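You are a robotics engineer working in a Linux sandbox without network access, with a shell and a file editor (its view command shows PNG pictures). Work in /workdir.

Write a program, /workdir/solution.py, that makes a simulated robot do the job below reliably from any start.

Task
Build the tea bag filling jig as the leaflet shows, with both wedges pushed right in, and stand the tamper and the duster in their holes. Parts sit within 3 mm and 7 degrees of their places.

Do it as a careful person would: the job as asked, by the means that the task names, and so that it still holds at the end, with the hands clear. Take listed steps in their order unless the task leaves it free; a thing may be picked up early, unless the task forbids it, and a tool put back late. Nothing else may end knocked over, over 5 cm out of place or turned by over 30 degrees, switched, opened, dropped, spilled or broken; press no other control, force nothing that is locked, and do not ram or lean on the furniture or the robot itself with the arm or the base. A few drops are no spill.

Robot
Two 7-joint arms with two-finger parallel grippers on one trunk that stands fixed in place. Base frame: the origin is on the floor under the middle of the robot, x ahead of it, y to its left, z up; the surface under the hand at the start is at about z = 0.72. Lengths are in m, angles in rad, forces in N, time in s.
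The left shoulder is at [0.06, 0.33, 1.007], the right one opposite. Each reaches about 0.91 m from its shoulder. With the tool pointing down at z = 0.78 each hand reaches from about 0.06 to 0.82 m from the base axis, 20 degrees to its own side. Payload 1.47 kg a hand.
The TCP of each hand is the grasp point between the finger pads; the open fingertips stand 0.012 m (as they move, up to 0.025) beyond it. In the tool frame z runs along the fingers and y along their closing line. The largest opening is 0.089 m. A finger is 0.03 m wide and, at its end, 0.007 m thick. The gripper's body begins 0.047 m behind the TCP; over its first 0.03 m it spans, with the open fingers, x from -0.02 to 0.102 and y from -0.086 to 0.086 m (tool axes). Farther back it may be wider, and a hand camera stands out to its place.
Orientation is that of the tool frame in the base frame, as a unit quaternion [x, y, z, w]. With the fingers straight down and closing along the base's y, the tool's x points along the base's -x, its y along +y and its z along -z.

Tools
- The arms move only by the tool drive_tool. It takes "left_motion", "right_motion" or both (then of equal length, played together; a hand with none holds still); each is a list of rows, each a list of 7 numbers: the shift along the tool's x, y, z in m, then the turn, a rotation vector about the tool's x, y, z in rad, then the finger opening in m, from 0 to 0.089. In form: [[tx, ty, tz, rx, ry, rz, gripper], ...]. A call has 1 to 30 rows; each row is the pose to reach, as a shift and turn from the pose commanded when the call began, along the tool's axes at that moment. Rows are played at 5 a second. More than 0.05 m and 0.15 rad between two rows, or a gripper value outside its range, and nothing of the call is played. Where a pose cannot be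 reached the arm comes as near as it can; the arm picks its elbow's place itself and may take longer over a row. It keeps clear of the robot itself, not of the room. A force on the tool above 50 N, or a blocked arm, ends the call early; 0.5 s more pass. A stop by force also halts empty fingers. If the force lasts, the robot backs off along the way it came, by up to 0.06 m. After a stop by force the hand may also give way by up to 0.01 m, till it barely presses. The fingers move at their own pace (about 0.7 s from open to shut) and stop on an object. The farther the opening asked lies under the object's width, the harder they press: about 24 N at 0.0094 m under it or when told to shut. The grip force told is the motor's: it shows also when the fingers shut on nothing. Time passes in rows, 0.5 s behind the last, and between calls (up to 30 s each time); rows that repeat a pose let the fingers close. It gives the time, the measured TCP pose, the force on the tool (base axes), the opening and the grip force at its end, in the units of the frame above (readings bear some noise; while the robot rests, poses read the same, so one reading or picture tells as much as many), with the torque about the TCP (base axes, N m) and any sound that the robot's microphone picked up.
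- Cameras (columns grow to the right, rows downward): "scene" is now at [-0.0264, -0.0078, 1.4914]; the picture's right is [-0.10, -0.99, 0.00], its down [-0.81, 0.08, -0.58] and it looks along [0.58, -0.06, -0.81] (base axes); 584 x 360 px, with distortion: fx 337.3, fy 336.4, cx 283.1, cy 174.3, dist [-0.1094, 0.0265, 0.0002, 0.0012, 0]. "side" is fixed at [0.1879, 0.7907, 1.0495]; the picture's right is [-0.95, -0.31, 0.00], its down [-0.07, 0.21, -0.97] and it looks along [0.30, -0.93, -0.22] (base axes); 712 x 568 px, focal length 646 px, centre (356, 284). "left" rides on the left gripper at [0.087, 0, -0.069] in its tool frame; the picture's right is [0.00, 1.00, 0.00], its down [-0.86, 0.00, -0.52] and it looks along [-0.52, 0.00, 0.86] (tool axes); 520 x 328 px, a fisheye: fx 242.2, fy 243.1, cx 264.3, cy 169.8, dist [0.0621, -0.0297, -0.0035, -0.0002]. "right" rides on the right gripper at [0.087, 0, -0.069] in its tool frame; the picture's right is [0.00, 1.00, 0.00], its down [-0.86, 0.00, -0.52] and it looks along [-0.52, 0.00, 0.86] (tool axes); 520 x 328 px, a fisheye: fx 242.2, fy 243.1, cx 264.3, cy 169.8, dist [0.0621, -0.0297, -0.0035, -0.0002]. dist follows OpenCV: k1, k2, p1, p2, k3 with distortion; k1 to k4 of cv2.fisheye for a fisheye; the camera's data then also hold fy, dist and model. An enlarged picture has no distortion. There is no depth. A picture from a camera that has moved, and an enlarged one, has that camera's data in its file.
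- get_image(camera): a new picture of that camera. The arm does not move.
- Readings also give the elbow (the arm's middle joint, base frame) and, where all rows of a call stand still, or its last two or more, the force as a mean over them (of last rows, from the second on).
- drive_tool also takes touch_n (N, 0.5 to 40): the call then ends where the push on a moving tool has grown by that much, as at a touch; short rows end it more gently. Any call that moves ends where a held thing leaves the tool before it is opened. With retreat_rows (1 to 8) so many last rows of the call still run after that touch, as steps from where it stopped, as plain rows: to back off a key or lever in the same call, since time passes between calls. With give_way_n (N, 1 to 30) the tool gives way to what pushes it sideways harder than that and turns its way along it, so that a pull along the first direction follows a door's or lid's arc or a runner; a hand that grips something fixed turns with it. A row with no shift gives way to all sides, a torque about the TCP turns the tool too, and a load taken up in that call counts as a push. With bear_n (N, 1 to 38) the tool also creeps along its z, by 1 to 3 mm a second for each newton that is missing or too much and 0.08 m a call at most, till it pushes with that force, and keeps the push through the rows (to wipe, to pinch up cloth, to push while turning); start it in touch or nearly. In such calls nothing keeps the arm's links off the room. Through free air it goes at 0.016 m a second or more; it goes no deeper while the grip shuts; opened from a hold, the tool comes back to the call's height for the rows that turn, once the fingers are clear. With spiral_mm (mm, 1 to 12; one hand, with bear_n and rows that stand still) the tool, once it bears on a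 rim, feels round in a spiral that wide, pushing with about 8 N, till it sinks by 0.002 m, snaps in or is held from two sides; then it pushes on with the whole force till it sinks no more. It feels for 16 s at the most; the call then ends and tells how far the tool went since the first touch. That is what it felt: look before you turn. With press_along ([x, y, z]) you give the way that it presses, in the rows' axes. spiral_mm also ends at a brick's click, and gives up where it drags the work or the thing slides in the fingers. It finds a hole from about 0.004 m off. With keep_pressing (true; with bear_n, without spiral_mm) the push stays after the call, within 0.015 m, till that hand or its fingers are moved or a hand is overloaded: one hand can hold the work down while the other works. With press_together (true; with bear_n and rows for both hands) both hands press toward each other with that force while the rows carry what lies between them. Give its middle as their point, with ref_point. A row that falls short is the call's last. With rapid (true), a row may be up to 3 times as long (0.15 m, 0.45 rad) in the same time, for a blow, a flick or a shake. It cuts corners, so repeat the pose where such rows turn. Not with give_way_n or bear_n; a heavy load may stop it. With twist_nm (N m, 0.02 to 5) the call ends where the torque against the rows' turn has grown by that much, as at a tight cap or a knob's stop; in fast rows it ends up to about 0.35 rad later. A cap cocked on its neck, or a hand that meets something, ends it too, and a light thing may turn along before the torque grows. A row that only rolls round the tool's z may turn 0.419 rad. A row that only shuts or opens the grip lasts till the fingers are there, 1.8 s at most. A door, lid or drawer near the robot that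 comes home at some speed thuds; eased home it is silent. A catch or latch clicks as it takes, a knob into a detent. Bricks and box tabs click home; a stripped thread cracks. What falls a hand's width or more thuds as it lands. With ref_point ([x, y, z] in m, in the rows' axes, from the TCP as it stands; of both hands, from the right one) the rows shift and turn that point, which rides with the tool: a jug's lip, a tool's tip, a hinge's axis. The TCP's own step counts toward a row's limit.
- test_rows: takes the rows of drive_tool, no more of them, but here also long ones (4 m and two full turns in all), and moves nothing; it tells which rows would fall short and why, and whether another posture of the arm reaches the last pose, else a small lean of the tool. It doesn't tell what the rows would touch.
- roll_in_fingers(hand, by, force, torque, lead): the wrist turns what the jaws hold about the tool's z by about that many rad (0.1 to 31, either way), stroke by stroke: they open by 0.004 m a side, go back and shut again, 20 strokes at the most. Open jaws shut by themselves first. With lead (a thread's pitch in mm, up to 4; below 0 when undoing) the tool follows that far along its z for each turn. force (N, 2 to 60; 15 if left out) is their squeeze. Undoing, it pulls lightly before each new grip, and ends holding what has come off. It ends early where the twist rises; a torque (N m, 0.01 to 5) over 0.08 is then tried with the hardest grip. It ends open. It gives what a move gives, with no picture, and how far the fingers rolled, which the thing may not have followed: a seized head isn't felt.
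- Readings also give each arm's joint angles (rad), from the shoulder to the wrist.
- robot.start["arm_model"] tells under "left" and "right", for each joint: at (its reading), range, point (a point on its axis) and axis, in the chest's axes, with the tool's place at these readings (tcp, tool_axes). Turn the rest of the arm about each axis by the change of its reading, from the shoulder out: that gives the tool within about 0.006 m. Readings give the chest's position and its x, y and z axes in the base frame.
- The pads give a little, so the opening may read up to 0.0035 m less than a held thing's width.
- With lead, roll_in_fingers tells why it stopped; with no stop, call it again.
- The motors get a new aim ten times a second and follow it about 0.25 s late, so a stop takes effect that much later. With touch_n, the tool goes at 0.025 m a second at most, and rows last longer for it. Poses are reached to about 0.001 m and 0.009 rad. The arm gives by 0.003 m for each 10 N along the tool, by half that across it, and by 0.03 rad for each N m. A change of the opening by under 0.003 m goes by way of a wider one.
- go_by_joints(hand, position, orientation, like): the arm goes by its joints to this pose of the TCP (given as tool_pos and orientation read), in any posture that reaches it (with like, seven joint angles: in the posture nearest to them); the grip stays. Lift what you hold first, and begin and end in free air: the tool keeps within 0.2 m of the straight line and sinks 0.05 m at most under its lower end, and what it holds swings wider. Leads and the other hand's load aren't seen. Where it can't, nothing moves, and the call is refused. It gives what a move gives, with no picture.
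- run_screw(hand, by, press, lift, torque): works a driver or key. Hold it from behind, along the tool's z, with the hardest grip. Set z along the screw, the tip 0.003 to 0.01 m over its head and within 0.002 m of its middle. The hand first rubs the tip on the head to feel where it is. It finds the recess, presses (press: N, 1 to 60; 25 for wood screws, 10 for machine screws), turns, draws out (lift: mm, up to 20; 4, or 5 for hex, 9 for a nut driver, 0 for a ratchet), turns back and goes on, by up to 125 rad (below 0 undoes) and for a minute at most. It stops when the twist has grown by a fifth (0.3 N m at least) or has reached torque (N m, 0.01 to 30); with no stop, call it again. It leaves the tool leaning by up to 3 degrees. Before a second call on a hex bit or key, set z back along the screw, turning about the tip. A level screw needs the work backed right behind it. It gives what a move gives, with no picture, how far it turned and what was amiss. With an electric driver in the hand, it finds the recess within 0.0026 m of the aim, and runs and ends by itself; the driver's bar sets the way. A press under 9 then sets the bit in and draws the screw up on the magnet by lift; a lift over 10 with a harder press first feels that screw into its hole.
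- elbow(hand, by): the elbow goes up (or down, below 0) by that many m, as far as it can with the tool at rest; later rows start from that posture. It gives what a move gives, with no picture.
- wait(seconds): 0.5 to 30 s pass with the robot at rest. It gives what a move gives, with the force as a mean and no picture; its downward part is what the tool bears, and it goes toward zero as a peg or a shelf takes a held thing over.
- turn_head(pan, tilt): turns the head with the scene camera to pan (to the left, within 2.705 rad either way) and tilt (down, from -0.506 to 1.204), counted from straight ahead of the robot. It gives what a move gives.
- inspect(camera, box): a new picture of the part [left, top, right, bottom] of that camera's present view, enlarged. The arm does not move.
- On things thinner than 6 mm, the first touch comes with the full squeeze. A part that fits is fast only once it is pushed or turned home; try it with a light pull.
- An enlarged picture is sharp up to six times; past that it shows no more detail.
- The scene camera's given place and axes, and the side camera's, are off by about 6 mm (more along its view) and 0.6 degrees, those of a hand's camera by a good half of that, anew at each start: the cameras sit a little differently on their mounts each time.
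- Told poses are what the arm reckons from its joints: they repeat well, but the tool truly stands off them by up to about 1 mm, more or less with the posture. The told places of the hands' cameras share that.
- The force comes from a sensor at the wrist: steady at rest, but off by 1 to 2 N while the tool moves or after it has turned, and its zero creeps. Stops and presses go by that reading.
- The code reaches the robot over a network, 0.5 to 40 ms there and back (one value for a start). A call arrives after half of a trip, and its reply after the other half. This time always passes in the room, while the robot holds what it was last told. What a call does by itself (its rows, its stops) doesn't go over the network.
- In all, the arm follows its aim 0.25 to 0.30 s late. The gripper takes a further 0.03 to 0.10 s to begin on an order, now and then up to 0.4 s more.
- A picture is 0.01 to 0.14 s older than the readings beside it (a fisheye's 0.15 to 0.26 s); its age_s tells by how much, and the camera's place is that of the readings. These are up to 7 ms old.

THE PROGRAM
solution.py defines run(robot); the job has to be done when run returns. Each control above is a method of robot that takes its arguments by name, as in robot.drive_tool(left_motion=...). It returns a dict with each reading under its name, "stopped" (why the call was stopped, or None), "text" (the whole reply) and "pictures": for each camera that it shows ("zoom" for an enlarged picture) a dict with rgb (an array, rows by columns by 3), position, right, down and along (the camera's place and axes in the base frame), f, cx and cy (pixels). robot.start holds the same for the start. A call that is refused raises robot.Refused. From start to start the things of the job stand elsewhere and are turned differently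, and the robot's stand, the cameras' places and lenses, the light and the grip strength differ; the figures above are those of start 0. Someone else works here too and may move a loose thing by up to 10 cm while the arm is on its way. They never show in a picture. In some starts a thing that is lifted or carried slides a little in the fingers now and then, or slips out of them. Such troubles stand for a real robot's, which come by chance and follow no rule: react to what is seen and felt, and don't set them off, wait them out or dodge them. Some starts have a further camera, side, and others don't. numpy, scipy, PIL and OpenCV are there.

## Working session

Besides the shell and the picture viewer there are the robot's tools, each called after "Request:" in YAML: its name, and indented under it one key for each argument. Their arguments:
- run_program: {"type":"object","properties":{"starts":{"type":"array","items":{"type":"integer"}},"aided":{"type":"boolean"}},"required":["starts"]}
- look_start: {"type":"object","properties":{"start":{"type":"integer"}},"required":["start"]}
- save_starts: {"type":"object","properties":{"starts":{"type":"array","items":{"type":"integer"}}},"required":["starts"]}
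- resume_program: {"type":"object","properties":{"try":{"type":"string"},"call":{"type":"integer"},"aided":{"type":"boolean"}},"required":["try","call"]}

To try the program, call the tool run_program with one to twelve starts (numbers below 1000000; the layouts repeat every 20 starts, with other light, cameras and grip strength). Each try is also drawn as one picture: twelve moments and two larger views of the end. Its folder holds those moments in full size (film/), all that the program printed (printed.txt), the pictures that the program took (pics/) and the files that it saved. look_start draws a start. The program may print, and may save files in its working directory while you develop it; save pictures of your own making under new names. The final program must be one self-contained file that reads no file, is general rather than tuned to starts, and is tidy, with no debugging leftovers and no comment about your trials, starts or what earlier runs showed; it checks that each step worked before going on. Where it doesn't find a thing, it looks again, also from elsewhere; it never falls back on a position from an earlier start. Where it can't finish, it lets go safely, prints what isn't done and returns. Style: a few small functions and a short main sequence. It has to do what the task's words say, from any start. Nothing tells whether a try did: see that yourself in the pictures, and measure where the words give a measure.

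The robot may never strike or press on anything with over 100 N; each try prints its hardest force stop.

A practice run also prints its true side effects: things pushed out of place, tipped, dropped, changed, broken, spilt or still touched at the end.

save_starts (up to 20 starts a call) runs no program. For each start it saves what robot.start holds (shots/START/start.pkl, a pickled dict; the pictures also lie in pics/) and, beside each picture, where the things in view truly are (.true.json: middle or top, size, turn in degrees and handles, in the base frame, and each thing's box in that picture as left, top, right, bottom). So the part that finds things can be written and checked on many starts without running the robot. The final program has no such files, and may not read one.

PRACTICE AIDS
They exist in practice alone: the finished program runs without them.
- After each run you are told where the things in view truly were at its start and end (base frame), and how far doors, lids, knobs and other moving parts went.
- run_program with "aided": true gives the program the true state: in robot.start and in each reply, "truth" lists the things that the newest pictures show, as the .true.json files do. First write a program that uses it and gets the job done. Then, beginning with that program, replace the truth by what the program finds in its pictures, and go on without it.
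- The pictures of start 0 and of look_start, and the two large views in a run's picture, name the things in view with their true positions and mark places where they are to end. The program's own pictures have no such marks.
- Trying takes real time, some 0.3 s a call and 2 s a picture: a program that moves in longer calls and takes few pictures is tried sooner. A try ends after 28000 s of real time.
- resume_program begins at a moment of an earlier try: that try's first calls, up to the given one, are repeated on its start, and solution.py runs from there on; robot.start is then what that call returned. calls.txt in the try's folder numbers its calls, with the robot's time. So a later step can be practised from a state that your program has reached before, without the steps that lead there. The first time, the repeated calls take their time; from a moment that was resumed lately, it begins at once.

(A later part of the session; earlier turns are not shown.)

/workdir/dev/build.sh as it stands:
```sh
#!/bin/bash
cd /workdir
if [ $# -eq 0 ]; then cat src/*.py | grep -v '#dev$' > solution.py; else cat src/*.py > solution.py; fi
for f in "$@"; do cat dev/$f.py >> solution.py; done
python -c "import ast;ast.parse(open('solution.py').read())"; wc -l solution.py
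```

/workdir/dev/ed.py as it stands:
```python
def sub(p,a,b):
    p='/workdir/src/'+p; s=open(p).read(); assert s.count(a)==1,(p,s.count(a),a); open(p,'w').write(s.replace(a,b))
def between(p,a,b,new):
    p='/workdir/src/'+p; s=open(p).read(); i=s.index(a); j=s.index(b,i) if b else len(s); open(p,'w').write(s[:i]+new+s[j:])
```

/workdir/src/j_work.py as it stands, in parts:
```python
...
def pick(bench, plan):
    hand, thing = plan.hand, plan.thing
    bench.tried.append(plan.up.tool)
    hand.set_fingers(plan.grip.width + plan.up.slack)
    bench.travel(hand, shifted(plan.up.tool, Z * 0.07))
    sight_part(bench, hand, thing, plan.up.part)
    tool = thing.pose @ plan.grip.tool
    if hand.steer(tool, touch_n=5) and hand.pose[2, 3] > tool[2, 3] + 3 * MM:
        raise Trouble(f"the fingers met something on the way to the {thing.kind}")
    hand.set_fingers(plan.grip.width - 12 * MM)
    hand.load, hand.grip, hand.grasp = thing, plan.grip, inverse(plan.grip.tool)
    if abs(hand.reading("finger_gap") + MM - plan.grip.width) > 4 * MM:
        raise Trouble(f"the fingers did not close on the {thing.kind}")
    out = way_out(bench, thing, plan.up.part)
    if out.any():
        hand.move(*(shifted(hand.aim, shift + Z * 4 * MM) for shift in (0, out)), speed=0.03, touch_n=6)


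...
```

```bash
cd /workdir; cat src/g_survey.py src/h_find.py
```

```text
# ---------------------------------------------------------------- pictures of the table

def outline(pose, xs, ys, zs):
    return carry(pose, block(xs, ys, zs) * MM)


def find_base(bench):
    """The jig's rough pose from the head's camera."""
    shape = SHAPES["base"]
    height, width = bench.robot.start["pictures"]["scene"]["rgb"].shape[:2]
    for pan, tilt in ((-0.15, 0.95), (-0.4, 0.9), (0.15, 0.9)):
        bench.hands[0].call("turn_head", pan=pan, tilt=tilt)
        bench.hands[0].rest()
        view = bench.enlarge("scene", (0.25 * width, 0.15 * height, 0.75 * width, 0.75 * height))
        match = search(shape, frame((0.6, -0.05, TABLE_Z)), [view], spread_of((130, 130, 1), (0.1, 0.1, 1)), most=5000)
        match = search(shape, match.pose, [view], spread_of((6, 6, 0.5), (0.1, 0.1, 4)))
        if match.quality > 0.55:
            bench.head = view.told
            return match.pose
    raise Trouble("the jig's base is not to be seen")


def calibrate(bench, camera, view):
    """With one more view of the base, work out anew the jig's pose and how the cameras sit on their mounts."""
    shape = SHAPES["base"]
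    far = 5 if any(name == camera != "scene" for name, *_ in bench.sightings) else 18
    match = search(shape, bench.jig, [view], spread_of((far, far, far / 2), (0.4, 0.4, 0.5)), most=3000)
    if DEBUG: print(camera, round(match.quality, 2), round(match.seen, 2), fmt(match.pose))  #dev
    if match.quality < 0.65 or match.seen < 0.25:
        return
    index = view.visible(shape, match.pose)
    pixels, normals, _ = view.trace(*shape.edges(match.pose, index))
    offsets, clear = edge_offsets(view, pixels, normals, 1.5)
    weights = np.sqrt(50 * clear / len(index)) / (1 + (2 * offsets) ** 2)
    bench.sightings.append((camera, view, shape.points[index], pixels + offsets[:, None] * normals,
                            normals * weights[:, None]))
    spreads = np.ravel([np.repeat((3 * MM, 0.35 * DEG), 3) * (2 if name == "scene" else 1) for name in bench.mounts])

    def unpack(values):
        mounts = [frame(v[:3], v[3:]) for v in values[4:].reshape(-1, 6)]
        return frame(values[:3], Z * values[3]), dict(zip(bench.mounts, mounts))

    def errors(values):
        jig, mounts = unpack(values)
        misses = [values[4:] / spreads, [(values[2] - TABLE_Z) / MM]]
        for name, seen, points, edges, across in bench.sightings:
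            seen.pose = seen.told @ mounts[name]
            misses.append(np.sum((seen.project(carry(jig, points)) - edges) * across, axis=1))
        return np.concatenate(misses)

    bench.jig, bench.mounts = unpack(least_squares(errors, np.r_[bench.jig[:3, 3], 0, 0 * spreads], x_scale=0.01).x)
    bench.table = bench.jig


# Where the left hand's camera looks (the right one's mirrors it): heading, distance, target and width of the picture.
VANTAGES = ((15, 450, (-80, 220), (20, 440)), (90, 450, (-80, 250), (0, 440)), (90, 300, (0, -40), (-180, 180)),
            (-90, 300, (0, 40), (-180, 180)), (-80, 450, (-80, 170), (-160, 400)))


def table_pictures(bench, swerve=0):
    """Pictures of the table, each with its camera: from the head, and from each hand in several directions."""
    bench.surveyed = False
    for hand in bench.hands[::-1]:
        bench.park(hand)
        if hand.opening < WIDE_OPEN:
            hand.set_fingers(WIDE_OPEN)
    for y in (-290, 0, 270):
        yield "scene", bench.look("scene", outline(bench.table, TABLE_X, (y - 180, y + 180), (0, 150)))
    for hand, (heading, distance, (x, y), ys) in product(bench.hands[::-1], VANTAGES):
        target = carry(bench.table, np.array([x, hand.side * y, 0]) * MM)
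        pose = bench.vantage(hand, target, hand.side * (heading + swerve) * DEG, distance * MM)
        if pose is not None and attempt(bench.travel, hand, pose):
            hand.rest()
            yield hand.name, bench.look(hand.name, outline(bench.table, TABLE_X, hand.side * np.array(ys), (0, 100)))
    bench.surveyed = True


def first_views(bench):
    """Find the base, calibrate the cameras on it, and return views of the whole table."""
    bench.jig = bench.table = find_base(bench)
    for camera in bench.mounts:
        calibrate(bench, camera, bench.look(camera, carry(bench.jig, SHAPES["base"].corners * 1.2)))
    pictures = []
    for camera, view in table_pictures(bench):
        calibrate(bench, camera, view)
        pictures.append((camera, view))
    for camera, view in pictures:
        view.pose = view.told @ bench.mounts[camera]
    return [view for _, view in pictures]


# ---------------------------------------------------------------- finding the things

WOOD, BLUE, RED, BROWN, GREY = (0.3, 1.0), (-2, -0.25), (0.7, 2), (0.12, 0.8), (-0.15, 0.15)     # ranges of warmth

# For each kind: how many there are, the turn after which it looks the same, its colour, and points (mm) that show it.
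LOOKS = {
    "bar": (1, 180, WOOD, [(0, 0, 11), *block((-165, -62, 62, 165), (-20, 20), (11,))]),
    "tool rack": (1, 360, WOOD, [(0, 0, 23), *block((-22, 22), (-100, -55, 58, 100), (23,))]),
    "funnel rack": (1, 90, WOOD, [(0, 0, 29), *block((-52, 52), (-20, 20), (29,)),
                                  *block((-20, 20), (-52, 52), (29,))]),
    "upright": (2, 180, WOOD, [(0, 0, 90), (0, 0, 121), *block((0,), (-14, 14), (35, 85))]),
    "holder": (4, 180, BLUE, [(0, 0, 10), *block((-19, 19), (-11, 11), (10,))]),
    "duster": (1, 0, RED, [(0, 0, 45), (0, 0, 32)]),
    "tamper": (1, 0, BROWN, [(0, 0, 82), (0, 0, 55)]),
    "funnel": (4, 0, GREY, [(0, 0, 65), (0, 0, 45)]),
    "wedge": (2, 360, BROWN, [(10, 0, 10), (15, 0, 6), (-5, 0, 5)]),
}
RACK_PLACES = {"upright": [("tool rack", (0, y, 4), np.pi / 2) for y in (85, 30)],
               "tamper": [("tool rack", (0, -25, 4), 0)], "duster": [("tool rack", (0, -80, 4), 0)],
               "funnel": [("funnel rack", place, 0) for place in block((-42, 42), (-42, 42), (4,))]}
ON_THE_TABLE, ANYHOW = spread_of((10, 10, 0.5), (0.3, 0.3, 12)), spread_of((6, 6, 4), (8, 8, 8))
UNCHANGED, LIKELY, CERTAIN = 0.95, 1.1, 1.25     # marks of a match
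SWERVES = (0, 25, -25, 45, -45)                  # degrees by which the hands' cameras turn from one look to the next


def coloured(views, points, colour):
    """The share of sightings in which each set of points has the colour."""
    tints = warmth(views, points)
    return np.sum((tints > colour[0]) & (tints < colour[1]), axis=(0, 2)) / (np.isfinite(tints).sum(axis=(0, 2)) + 0.1)


def table_grid(bench, step):
    xs, ys = (np.arange(*span, step / MM) for span in (TABLE_X, TABLE_Y))
    return carry(bench.table, block(xs, ys, (0,)) * MM).reshape(len(xs), len(ys), 3)


def with_colour(kind, poses, views, share=1.0):
    """Those poses at which the views show the kind's colour."""
    colour, cores = LOOKS[kind][2:]
    least = share * {"holder": 0.35, "funnel rack": 0.45}.get(kind, 0.65 if colour == WOOD else 0.6)
    return poses[coloured(views, carry(poses, np.array(cores) * MM), colour) > least] if len(poses) else poses


def standing_poses(bench, kind, views, step):
    """Poses on the table at which the known things and the views' colours allow a thing of this kind to stand."""
    _, period, colour, cores = LOOKS[kind]
    cores = np.array(cores) * MM
    spots = table_grid(bench, step).reshape(-1, 1, 3) + Z * cores[0, 2]
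    spots = spots[coloured(views, spots, colour) > (0.25 if kind in ("holder", "funnel rack") else 0.42)]
    turns = np.arange(0, max(period, 1) * DEG, min(1.2 * step / SHAPES[kind].radius, 15 * DEG))
    poses = np.repeat([[frame(turn=Z * turn) @ frame(-cores[0]) for turn in turns]], len(spots), axis=0)
    poses[:, :, :3, 3] += spots
    poses = with_colour(kind, poses.reshape(-1, 4, 4), views)
    return poses[least_gaps(carry(poses, cores), bench.bodies(), 0.01) > 2 * MM] if len(poses) else poses


class Ground:
    """The heights at which a falling thing meets something: with and without what is up on the uprights."""
    STEP = 2 * MM

    def __init__(self, bench):
        self.grid = table_grid(bench, self.STEP)
        self.into = inverse(frame(self.grid[0, 0], turn_of(bench.table)))
        self.layers = np.repeat([self.grid[..., 2]], 2, axis=0)
        for shape, pose in bench.bodies():
            tops = shape.exits(carry(inverse(pose), self.grid.reshape(-1, 3)), carry(inverse(pose), 100 * Z))
            layers = self.layers[int(lowest(shape, pose) > TABLE_Z + 0.05):]
            np.maximum(layers, self.grid[..., 2] + (100 - TABLE_Z) * tops.reshape(layers.shape[1:]), out=layers)

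    def under(self, points, layer):
        cells = (carry(self.into, points.reshape(-1, 3))[:, :2] / self.STEP).round().astype(int)
        cells = np.clip(cells, 0, np.array(self.grid.shape[:2]) - 1).T.reshape(2, *points.shape[:-1])
        return self.layers[layer, cells[0], cells[1]]

    def settle(self, shape, poses, layer):
        """Let each pose down and tip it until it rests."""
        dots = shape.dots[::1 + len(shape.dots) // 150]
        turns, middles = poses[:, :3, :3], carry(poses, dots.mean(axis=0)[None])
        for angle in 16 * DEG * 0.75 ** np.arange(11):
            arms = (dots - dots.mean(axis=0)) @ turns.transpose(0, 2, 1)
            sunk = self.under(middles + arms, layer) - arms[..., 2]
            lever = arms[np.arange(len(arms)), sunk.argmax(axis=1)]
            turns = Rotation.from_rotvec(unit(np.cross(lever, Z)) * angle).as_matrix() @ turns
        middles[:, 0, 2] = sunk.max(axis=1)
        return poses_of(turns, middles[:, 0] - turns @ dots.mean(axis=0))


def unexplained(views, bodies):
    """Copies of the views that leave out the edges of the bodies."""
    copies = [copy(view) for view in views]
    for view in copies:
        known = np.zeros(view.free.shape, np.uint8)
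        for shape, pose in bodies:
            for pixel in view.project(carry(pose, shape.points[view.visible(shape, pose, bodies)])):
                cv2.circle(known, pixel.round().astype(int), 1 + int(2 * MM * view.scale(pose[:3, 3])), 1, -1)
        view.free = view.free & (known == 0)
    return copies


def clutter(views, bodies, places, radius):
    """How thickly edges that none of the bodies explains lie round each place."""
    found = []
    for view, bare in zip(views, unexplained(views, bodies)):
        edges = np.linalg.norm(view.field(1), axis=2) ** 2 * bare.free
        density = cv2.GaussianBlur(edges, (0, 0), 0.35 * radius * view.scale(places.mean(axis=0)))
        found.append(np.where(view.shows(places, bodies), lookup(density, view.project(places))[:, 0], np.nan))
    return np.nansum(found, axis=0) / (np.isfinite(found).sum(axis=0) + 1)


def strange_places(bench, ground, views, radius):
    """The places where such edges have grown most since the first survey, each with its layer of the ground."""
    grid = ground.grid[::4, ::4].reshape(-1, 3)
    places, layers = np.tile(grid, (2, 1)), np.repeat((0, 1), len(grid))
    places[:, 2] = ground.under(places, layers) + 0.012
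    growth = clutter(views, bench.bodies(), places, radius) - clutter(*bench.at_first, places, radius)
    for _ in range(12):
        best = growth.argmax()
        log("   strange", np.round(carry(inverse(bench.jig), places[best]) * 1000), layers[best], round(growth[best], 2))  #dev
        yield places[best], layers[best]
        growth[np.linalg.norm(places - places[best], axis=1) < max(0.8 * radius, 0.03)] = -1


def dropped_poses(kind, ground, layer, place, views, _):
    """Lists of poses, one for each of its rests, in which a thing may have come to lie near a place."""
    shape, chance, count = SHAPES[kind], np.random.default_rng(0), 5000
    shifts = chance.uniform(-1, 1, (count, 3)) * (0.015 + 0.5 * shape.radius)
    poses = poses_of(Rotation.from_rotvec(Z * chance.uniform(0, 2 * np.pi, (count, 1))).as_matrix(), place + shifts)
    return [with_colour(kind, ground.settle(shape, poses @ rest, layer), views, 0.5) for rest in rests(kind)]


def difference(view, first, bodies, moved):
    """At every other pixel: how unlike the first picture a view is (nan if unknown), and how far off the bodies are."""
    (cells, rays), eye = view.rays(view.pose, 2), view.pose[:3, 3]
    reach = np.minimum((eye[2] - TABLE_Z) / np.maximum(-rays[:, 2], 0.01), 1.2)
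    table = eye + rays * reach[:, None]
    depth = reach * (1 - exits_from(bodies, table, eye))
    earlier = first.project(eye + rays * depth[:, None]).reshape(cells.shape)
    change = np.log((lookup(view.smooth, cells) + 10) / (lookup(first.smooth, earlier) + 10))
    change -= np.median(change, axis=(0, 1))
    change = np.sum((change - 0.7 * change.mean(axis=2, keepdims=True)) ** 2, axis=2)      # shadows count for less
    change = cv2.GaussianBlur(change / (change + 0.1 ** 2), (0, 0), 1)
    covered = cv2.dilate(hidden(moved, table, eye).reshape(change.shape).astype(np.uint8), np.ones((5, 5)))
    known = view.inside(cells) & first.inside(earlier) & (covered == 0)
    return np.dstack([np.where(known, change, np.nan), depth.reshape(change.shape)]).astype(np.float32)


class Changes:
    """For each small cell of the space over the table: how unlike the first survey it looks, from 0 to 1."""
    LOW, HIGH, STEP = np.array([TABLE_X[0], TABLE_Y[0], -2]) * MM, np.array([200, TABLE_Y[1], 180]) * MM, 5 * MM

    def __init__(self, bench, views):
        (firsts, then), now = bench.at_first, bench.bodies()
        moved = [(shape, pose) for these, those in ((then, now), (now, then)) for shape, pose in these
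                 if not any(shape is other and np.abs(pose - place)[:3, 3].max() < 2 * MM for other, place in those)]
        self.corner, counts = bench.table @ frame(self.LOW), ((self.HIGH - self.LOW) / self.STEP).astype(int)
        self.cells = carry(self.corner, np.indices(counts).reshape(3, -1).T * self.STEP)
        total, seen = np.zeros((2, len(self.cells)))
        for view, first in product(views, firsts):
            if np.abs(view.pose - first.pose).max() < 0.02 and np.abs(view.centre - first.centre).max() < 30:
                small = difference(view, first, now + [(SURROUNDINGS, bench.table)], moved)
                change, depth = lookup(small, (view.project(self.cells) - 1) / 2).T
                clear = np.isfinite(change) & (np.linalg.norm(self.cells - view.pose[:3, 3], axis=1) < depth)
                total, seen = total + np.where(clear, change, 0), seen + clear
        self.values = np.pad((total / (seen + 1)).reshape(counts)[1:-1, 1:-1, 1:-1], 1)

    def at(self, points):
        index = (carry(inverse(self.corner), points.reshape(-1, 3)) / self.STEP).round().astype(int)
        return self.values[tuple(np.clip(index, 0, np.array(self.values.shape) - 1).T)].reshape(points.shape[:-1])

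    def places(self, radius):
        """The places that have changed most, well apart."""
        marks = gaussian_filter(self.values ** 2, 0.2 * radius / self.STEP, mode="constant").ravel()
        for _ in range(3):
            place = self.cells[marks.argmax()]
            log("   changed", np.round(carry(inverse(self.corner), place) * 1000 + self.LOW * 1000), round(marks.max(), 2))  #dev
            yield place
            marks[np.linalg.norm(self.cells - place, axis=1) < max(radius, 0.03)] = 0


def bred(shape, poses, marks, count, size, chance):
    """So many new poses: the best tenth of the old ones, shifted and turned at random by about the size."""
    poses = np.resize(poses[np.argsort(-marks)[:count // 10]], (count, 4, 4))
    turns = Rotation.from_rotvec(chance.normal(0, size / shape.radius, (count, 3))).as_matrix() @ poses[:, :3, :3]
    middles = carry(poses, shape.middle[None])[:, 0] + chance.normal(0, size, (count, 3))
    return poses_of(turns, middles - turns @ shape.middle)


def propped_poses(kind, changes, place, views, bare):
    """One list of poses in which a thing, leaning or lying in any way, fills the changed space at a place."""
    shape, chance, (colour, cores) = SHAPES[kind], np.random.default_rng(0), LOOKS[kind][2:]
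    dots, turns = shape.dots[::1 + len(shape.dots) // 80], Rotation.random(30000, chance).as_matrix()
    poses = poses_of(turns, place - np.einsum("nij,nj->ni", turns, chance.choice(dots, len(turns))))
    for size in shape.radius * np.array([0.12, 0.08, 0.05]):
        marks = changes.at(carry(poses, dots)).mean(axis=1)
        marks *= 0.5 + coloured(views, carry(poses, np.array(cores) * MM), colour)
        poses = bred(shape, poses, marks, 15000, size, chance)
    for size in (3 * MM, 2 * MM):
        poses = bred(shape, poses, scores(shape, poses, bare, size + 2 * MM, thin=3), 1500, size, chance)
    return [poses]


def edge_match(shape, pose, views, blockers):
    """How well the edges of the views run along a shape's visible edges, up to 1."""
    total, length = 0.0, 1e-9
    for view in views:
        index = view.visible(shape, pose, blockers)
        if len(index):
            fitting, weight = agreement(view, *shape.edges(pose, index), 1)
            total, length = total + fitting * weight @ shape.lengths[index], length + weight @ shape.lengths[index]
    return total / length


def mark_of(shape, match, views, blockers):
    """How far the views bear a match out, from 0 to 2."""
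    return (edge_match(shape, match.pose, views, blockers) + match.quality) * min(1, match.seen / 0.3)


def matches_among(bench, shape, poses, views, step, count, spread=ON_THE_TABLE):
    """Fits that start from the most promising poses, each with its mark."""
    poses, marks = shortlist(shape, np.reshape(poses, (-1, 4, 4)), views, step)
    middles, found = carry(poses, shape.middle[None])[:, 0], []
    while len(found) < count and np.any(marks > 0.15):
        best = marks.argmax()
        marks[np.linalg.norm(middles - middles[best], axis=1) < max(0.015, 0.25 * shape.radius)] = 0
        match = fit(shape, poses[best], views, spread, bench.bodies(), 1.2 * step, frame(middles[best]))
        found.append((mark_of(shape, match, views, bench.bodies()), match.pose))
    return found


def match_near(bench, shape, pose, views):
    match = search(shape, pose, views, ANYHOW, bench.bodies(), most=5000)
    return mark_of(shape, match, views, bench.bodies()), match.pose


def look_alikes(kind, pose):
    """Other poses of a thing with much the same outline."""
    middle, turns = SHAPES[kind].middle, (90, -90, 180) if kind == "wedge" else (180,)
    return [pose @ frame(middle, X * turn * DEG) @ frame(-middle) for turn in turns]


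def fallen_matches(bench, kind, views, bare, place, guesses):
    """Matches near a place for each list of guesses; edges that were there at first count against them."""
    seeing = [k for k, view in enumerate(views) if view.shows(place[None], bench.bodies())[0]]
    shape, rough, (views, near) = SHAPES[kind], [], ([these[k] for k in seeing] for these in (views, bare))
    for poses in guesses(place, views, near) if len(seeing) > 1 else ():
        rough += matches_among(bench, shape, poses, near, 0.004 + 0.02 * shape.radius, 1, ANYHOW)
    found = [match_near(bench, shape, pose, bare) for mark, pose in rough if mark > 0.8]
    if found:
        found += [match_near(bench, shape, pose, bare) for pose in look_alikes(kind, max(found, key=itemgetter(0))[1])]
    flat = [laid_flat(kind, pose, bench.jig[2, 3]) for _, pose in found]
    found += [(mark + 0.05, pose) for mark, pose in matches_among(bench, shape, flat, bare, 0.002, 1)] if flat else []
    before, bodies = unexplained(*bench.at_first), bench.at_first[1]
    return [(mark - 2 * max(0, edge_match(shape, pose, before, bodies) - 0.25), pose) for mark, pose in found]


def match_lists(bench, kind, views, earlier):
    """Lists of matches for things: in racks, standing, as they were earlier, in seats, and fallen."""
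    shape, bare = SHAPES[kind], unexplained(views, bench.bodies())
    step = 0.008 if shape.radius > 0.08 else 0.005
    places = [rack.pose @ frame(np.array(place) * MM, Z * turn)
              for name, place, turn in RACK_PLACES.get(kind, ()) for rack in bench.of_kind(name)]
    yield matches_among(bench, shape, places, bare, step, 8)
    standing = matches_among(bench, shape, standing_poses(bench, kind, views, step), bare, step, 2 * LOOKS[kind][0] + 7)
    standing = [(mark, pose) for mark, pose in standing if clearance(shape, pose, bench.bodies(), 0.01) > -2 * MM]
    if not (bench.at_first and kind in DEPTHS):
        yield standing
        return
    ground, fallen = Ground(bench), partial(fallen_matches, bench, kind, views, bare)
    yield standing + [match for mark, pose in standing if mark > LIKELY and kind != "bar"
                      for match in fallen(carry(pose, shape.middle), partial(dropped_poses, kind, ground, 0))]
    for pose in earlier + [bench.jig @ seat for seat in seats(kind)]:
        yield [match_near(bench, shape, pose, bare)]
    changes = Changes(bench, views)
    for place in changes.places(shape.radius):
        yield (fallen(place, partial(propped_poses, kind, changes))
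               + fallen(place, partial(dropped_poses, kind, ground, 0)))
    for place, layer in strange_places(bench, ground, views, shape.radius):
        yield fallen(place, partial(dropped_poses, kind, ground, layer))


def adopt(bench, kind, matches, least):
    """Add the best matches that do not run into what is known, till there are enough things of the kind."""
    for mark, pose in sorted(matches, key=itemgetter(0), reverse=True):
        thing, dots = Thing(kind, pose), carry(pose, SHAPES[kind].dots)
        if mark > least and bench.missing(kind):
            room = least_gaps(dots[None, dots[:, 2] > thing.middle[2]], bench.bodies(), 0.01)[0]
            apart = all(np.linalg.norm(other.middle - thing.middle) > 0.012 for other in bench.of_kind(kind))
            if apart and (room > -4 * MM or bench.seated(thing)):
                log("   adopt", kind, round(mark, 2), round(room * 1000), fmt(inverse(bench.jig) @ pose))  #dev
                bench.things.append(thing)


def seek(bench, views, lost=()):
    """Look in the views for all that is missing; the search for a kind ends early on matches that leave no doubt."""
    for kind in filter(bench.missing, LOOKS):
        matches = []
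        for found in match_lists(bench, kind, views, [thing.pose for thing in lost if thing.kind == kind]):
            matches += found
            log("   find", kind, sorted((round(float(m), 2) for m, _ in found), reverse=True)[:7])  #dev
            adopt(bench, kind, found, CERTAIN)
            if not bench.missing(kind):
                break
        adopt(bench, kind, matches, LIKELY)


def follow_base(bench, views):
    """Move the jig, with all that is seated in it, to where the views show its base."""
    jig = [thing for thing in bench.things if thing.kind == "base" or bench.seated(thing)]
    for reach in (4, 50):
        match = search(SHAPES["base"], bench.jig, views, spread_of((reach, reach, 0.3), (0.05, 0.05, 0.5 + reach / 6)),
                       [thing.body for thing in jig[1:]] if reach < 10 else (), most=5000)
        log("   base", round(match.quality, 2), fmt(inverse(bench.jig) @ match.pose))  #dev
        if match.quality > 0.6:
            for thing in jig:
                thing.pose = match.pose @ inverse(bench.jig) @ thing.pose
            bench.jig = match.pose
            return


def still_there(bench, thing, views):
    shape, others = SHAPES[thing.kind], bench.bodies(thing)
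    match = fit(shape, thing.pose, views, spread_of((2, 2, 1), (1, 1, 2)), others)
    log("   stock", thing.kind, bench.seated(thing), round(match.quality, 2), round(mark_of(shape, match, views, others), 2), fmt(inverse(thing.pose) @ match.pose))  #dev
    thing.pose = match.pose
    return mark_of(shape, match, views, others) > UNCHANGED


def take_stock(bench, first=0):
    """Look over the table again, if need be from other sides too: keep what is in its place and seek the rest."""
    swerves = np.roll(SWERVES, -first)
    for swerve in dict.fromkeys((swerves[0], 0, *swerves[1:3])):
        views = [view for _, view in table_pictures(bench, swerve)]
        keep_survey(bench, views)  #dev
        follow_base(bench, views)
        lost = [thing for thing in bench.things[1:] if not still_there(bench, thing, views)]
        bench.things = [thing for thing in bench.things if thing not in lost]
        seek(bench, views, lost)
        if not bench.missing(*LOOKS):
            return


def survey(bench):
    """Find everything for the first time."""
    views = first_views(bench)
    keep_survey(bench, views)  #dev
    bench.things = [Thing("base", bench.jig)]
    seek(bench, views)
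    if bench.missing(*LOOKS):
        take_stock(bench, 1)
    for view in views:
        view.filtered.clear()
    bench.at_first = views, bench.bodies()
```

```bash
cd /workdir; cat src/i_plan.py
```

```text
# ---------------------------------------------------------------- choosing what to move, and how

REGRIP_COST = 2.2
STEADY = ("holder", "upright", "wedge")      # the parts that stand well on the bare table


@dataclass
class Plan:
    cost: float
    hand: Hand
    thing: Thing
    grip: Grip
    up: Stance
    down: Stance


def passage(bench, thing, pose):
    """A test of whether a thing can go from a pose through some shifts without running into another."""
    shape = SHAPES[thing.kind]
    gaps = [(body, min(clearance(shape, pose, [body], 0.01) - 1.5 * MM, MM)) for body in bench.bodies(thing)]
    return lambda path: all(clearance(shape, shifted(pose, step), [body], 0.01) > gap
                            for step in path for body, gap in gaps)


def way_out(bench, thing, pose):
    """The least level shift after which a thing can be lifted from a pose without meeting another, or None."""
    free, sunk = passage(bench, thing, pose), clearance(SHAPES[thing.kind], pose, bench.bodies(thing), 0.01) < -4.5 * MM
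    for reach, turn in [(0, 0), *product(() if sunk else (0.015, 0.03, 0.05, 0.08), (180, 135, 225, 90, 270))]:
        shift = carry(frame(turn=Z * turn * DEG), X * reach)
        across = [shift * share + Z * 4 * MM for share in (0.25, 0.5, 0.75)]
        if free(across + [shift + Z * height for height in np.arange(1, 11) / 100]):
            return shift
    return None


def sites(bench, thing, pose, fetching, partners=()):
    """For each hand, its stances for taking a thing from a pose (those tried before cost more) or for leaving it.

    Only grips that also suit the partners, the sites at the other end of the move, are worked out.
    """
    if fetching and way_out(bench, thing, pose) is None:
        return []
    table = min(bench.jig[2, 3], lowest(SHAPES[thing.kind], pose))
    found = [Site(hand.joints, thing.kind, pose, bench.bodies(thing), bench.walls(hand), table, fetching,
                  [pair[k] for pair in partners if pair]) for k, hand in enumerate(bench.hands)]
    for site, tool in product(found, bench.tried if fetching else ()):
        site.costs += 0.7 * np.all(np.abs(site.tools - tool) < (0.4, 0.4, 0.4, 0.02), axis=(2, 3))
    return found


def cheapest(plans):
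    return min(filter(None, plans), key=lambda plan: plan.cost, default=None)


def transfer(bench, thing, sources, targets, lifting=True):
    """The best plan for moving a thing between two lists of sites, or None."""
    found = [(hand, *best_transfer(thing.kind, source, target, lifting))
             for hand, source, target in zip(bench.hands, sources, targets)]
    return cheapest(Plan(cost, hand, thing, *rest) for hand, cost, *rest in found if np.isfinite(cost))


def direct(bench, thing, pose, lifting=True):
    return transfer(bench, thing, sites(bench, thing, thing.pose, True), sites(bench, thing, pose, False), lifting)


def free_places(bench, thing, count, shun=()):
    """The roomiest places on the table, well apart and not near the things to be shunned."""
    places = carry(bench.table, block(range(-170, 41, 10), range(-350, 351, 10), (0,)) * MM)
    bodies = bench.bodies(thing) + [(SURROUNDINGS, bench.table)]
    marks = least_gaps(places[:, None] + np.array([Z * 0.01, Z * 0.07]), bodies, 0.1)
    roomy, found = marks > SHAPES[thing.kind].radius * 0.7 + 0.01, []
    marks -= 0.05 * np.linalg.norm(places - thing.middle, axis=1)
    roomy &= least_gaps(places[:, None], [other.body for other in shun], 0.2) > 0.09 + SHAPES[thing.kind].radius
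    while len(found) < count and roomy.any():
        found.append(places[roomy][marks[roomy].argmax()])
        roomy &= np.linalg.norm(places - found[-1], axis=1) > 0.08
    return found


def spots(bench, thing, place, rest):
    """The poses in which a thing can be left at a place to rest in one way; an overturned wedge may tip into it."""
    shape, lying = SHAPES[thing.kind], [rest]
    if thing.kind == "wedge" and thing.pose[2, 2] < 0.9:
        tilt = 20 * DEG if abs(rest[2, 0]) > 0.5 else 30 * DEG
        lying += [frame(turn=axis * tilt) @ rest for axis in (X, -X, Y, -Y)]
    headings = 8 if rest[2, 2] < 0.99 else max(1, 8 // SPINS[thing.kind])
    poses = [frame(place - Z * lowest(shape, pose), Z * k * np.pi / 4) @ pose
             for pose in lying for k in range(headings)]
    return [pose for pose in poses if clearance(shape, pose, bench.bodies(thing), 0.01) > 8 * MM]


def better_rests(thing, gain):
    """The ways to rest in which a thing is more upright than now, by the gain at least."""
    return [rest for rest in rests(thing.kind) if rest[2, 2] > thing.pose[2, 2] + gain]


def stopover(bench, thing, goals=(), shun=(), gain=-0.5):
    """A plan that takes a thing to a free spot, from where it can go on to one of the goals, if there are any."""
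    sources, targets = sites(bench, thing, thing.pose, True), [sites(bench, thing, goal, False) for goal in goals]
    for rest, place in product(better_rests(thing, gain), free_places(bench, thing, 4, shun)):
        plans = []
        for spot in spots(bench, thing, place, rest):
            plan = onward = transfer(bench, thing, sources, sites(bench, thing, spot, False, [sources]))
            if plan and targets:
                again = sites(bench, thing, laid_flat(thing.kind, spot, place[2]), True, targets)
                onward = cheapest(transfer(bench, thing, again, target) for target in targets)
            if onward:
                plans.append(replace(plan, cost=plan.cost + onward.cost))
        if plans:
            return cheapest(plans)
    return None


def slide(bench, thing, goal):
    """A plan that slides a thing a little, to where it can be taken to the goal."""
    targets = sites(bench, thing, goal, False)
    for shift in (-0.012, -0.007, 0.012, -0.02):
        pose = shifted(thing.pose, X * shift)
        if (clearance(SHAPES[thing.kind], pose, bench.bodies(thing), 0.01) > 3 * MM
                and transfer(bench, thing, sites(bench, thing, pose, True), targets)):
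            return direct(bench, thing, pose, lifting=False)
    return None


def astray(bench, thing):
    """Whether a loose part has fallen over or lies on the jig."""
    return thing.pose[2, 2] < 0.99 or clearance(*thing.body, [bench.things[0].body], 0.01) < 2 * MM


def make_way(bench, things, goal):
    """Plans, or None, for a first move that helps one of the things to the goal, the plainest first."""
    for thing in things:
        yield slide(bench, thing, goal) if thing.kind == "bar" else stopover(bench, thing, [goal])
    for thing in things:
        yield stopover(bench, thing, gain=0.5)
        for rest in better_rests(thing, 0.5)[-1:]:
            goals = [spot for place in free_places(bench, thing, 2) for spot in spots(bench, thing, place, rest)]
            yield stopover(bench, thing, goals) if goals else None
    gaps = {other: min(clearance(*other.body, [thing.body], 0.1) for thing in things if thing is not other)
            for other in bench.loose(*DEPTHS) if other.kind != "bar" and things != [other]}
    for other in sorted(gaps, key=gaps.get):
        if gaps[other] < 0.08:
            yield stopover(bench, other, shun=things)
    for thing in things:
        if clearance(*thing.body, bench.bodies(thing), 0.02) < 8 * MM:
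            yield stopover(bench, thing)


def candidates(bench, kind):
    """The parts of a kind to choose from; any that are astray come first."""
    return [thing for thing in bench.loose(kind) if astray(bench, thing)] or bench.loose(kind)


def next_move(bench, kind, seat):
    """A plan that fills the seat or, if no part can be taken there with ease as things stand, makes way for one."""
    things = candidates(bench, kind)
    plan = cheapest(direct(bench, thing, seat) for thing in things)
    if plan and plan.cost > 2 * REGRIP_COST and kind in STEADY:
        detour = stopover(bench, plan.thing, [seat])
        return detour if detour and detour.cost + REGRIP_COST < plan.cost else plan
    return plan or next(filter(None, make_way(bench, things, seat)), None)


def ways_into_the_open(bench, thing):
    """Level shifts that give a thing more room or bring it nearer to the middle of the table, the best first."""
    shape, free = SHAPES[thing.kind], passage(bench, thing, thing.pose)
    others, middle = bench.bodies(thing) + [(SURROUNDINGS, bench.table)], carry(bench.table, -X * 0.12)

    def openness(shift):
        far = np.linalg.norm(np.maximum(np.abs(thing.middle + shift - middle)[:2] - (0.05, 0.3), 0))
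        return clearance(shape, shifted(thing.pose, shift), others, 0.06) - 0.5 * far

    shifts = [carry(frame(turn=Z * turn), X * reach) for turn in np.arange(16) * np.pi / 8 for reach in (0.04, 0.07)]
    shifts = [shift for shift in shifts if openness(shift) > openness(0 * X) + 0.01
              and free(np.outer((0.1, 0.2, 0.4, 0.6, 0.8, 1), shift))]
    return sorted(shifts, key=openness, reverse=True)


def drag_plan(bench, thing):
    """A hand, a pose in which its shut fingertips bear on top of a thing, and a shift to draw it by; or None."""
    skin = carry(thing.pose, SHAPES[thing.kind].skin)
    top = skin[skin[:, 2] > skin[:, 2].max() - 1.5 * MM].mean(axis=0)
    ways = list(product(np.arange(0, 360, 22.5), (0, -25, 25, -40, 40), (0, -10, 10)))
    tools = np.array([frame(top + Z * FINGER_THICK * np.sin(abs(lean) * DEG), Z * heading * DEG)
                      @ frame(turn=X * lean * DEG) @ POINTING_DOWN @ frame(X * aside * MM - Z * fingertip(0))
                      for heading, lean, aside in ways])
    options = []
    for hand, shift in product(bench.hands, ways_into_the_open(bench, thing)[:6]):
        (angles, start), (_, end) = hand.joints.solve(tools), hand.joints.solve(shifted(tools, shift + Z * 0.05))
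        costs = start + end + [abs(lean) / 25 + abs(aside) / 20 for _, lean, aside in ways]
        costs[link_room(hand.joints, angles, bench.walls(hand)) < 0.01] = np.inf
        others = bench.bodies(thing) + bench.walls(hand)
        for k in np.argsort(costs)[:np.isfinite(costs).sum()]:
            if all(clearance(hand_shape(0), shifted(tools[k], step), others, 0.01) > 2.5 * MM
                   for step in (0 * Z, 0.02 * Z, 0.05 * Z, 0.2 * shift, 0.5 * shift, shift)):
                options.append((costs[k] + 0.3 * len(options), hand, tools[k], shift))
                break
    return min(options, key=itemgetter(0))[1:] if options else None
```

```bash
cd /workdir; cat > /tmp/e2.py <<'E'
exec(open('/workdir/dev/ed.py').read())
sub('j_work.py','    if out.any():\n','    if out is not None and out.any():\n')
E
python /tmp/e2.py; dev/build.sh dbg; python -c "import ast;ast.parse(open('solution.py').read())"; du -sh runs; df -h /workdir | tail -1
```

```text
2160 solution.py
14G	runs
/dev/vda        252G   16G   67G  19% /
```

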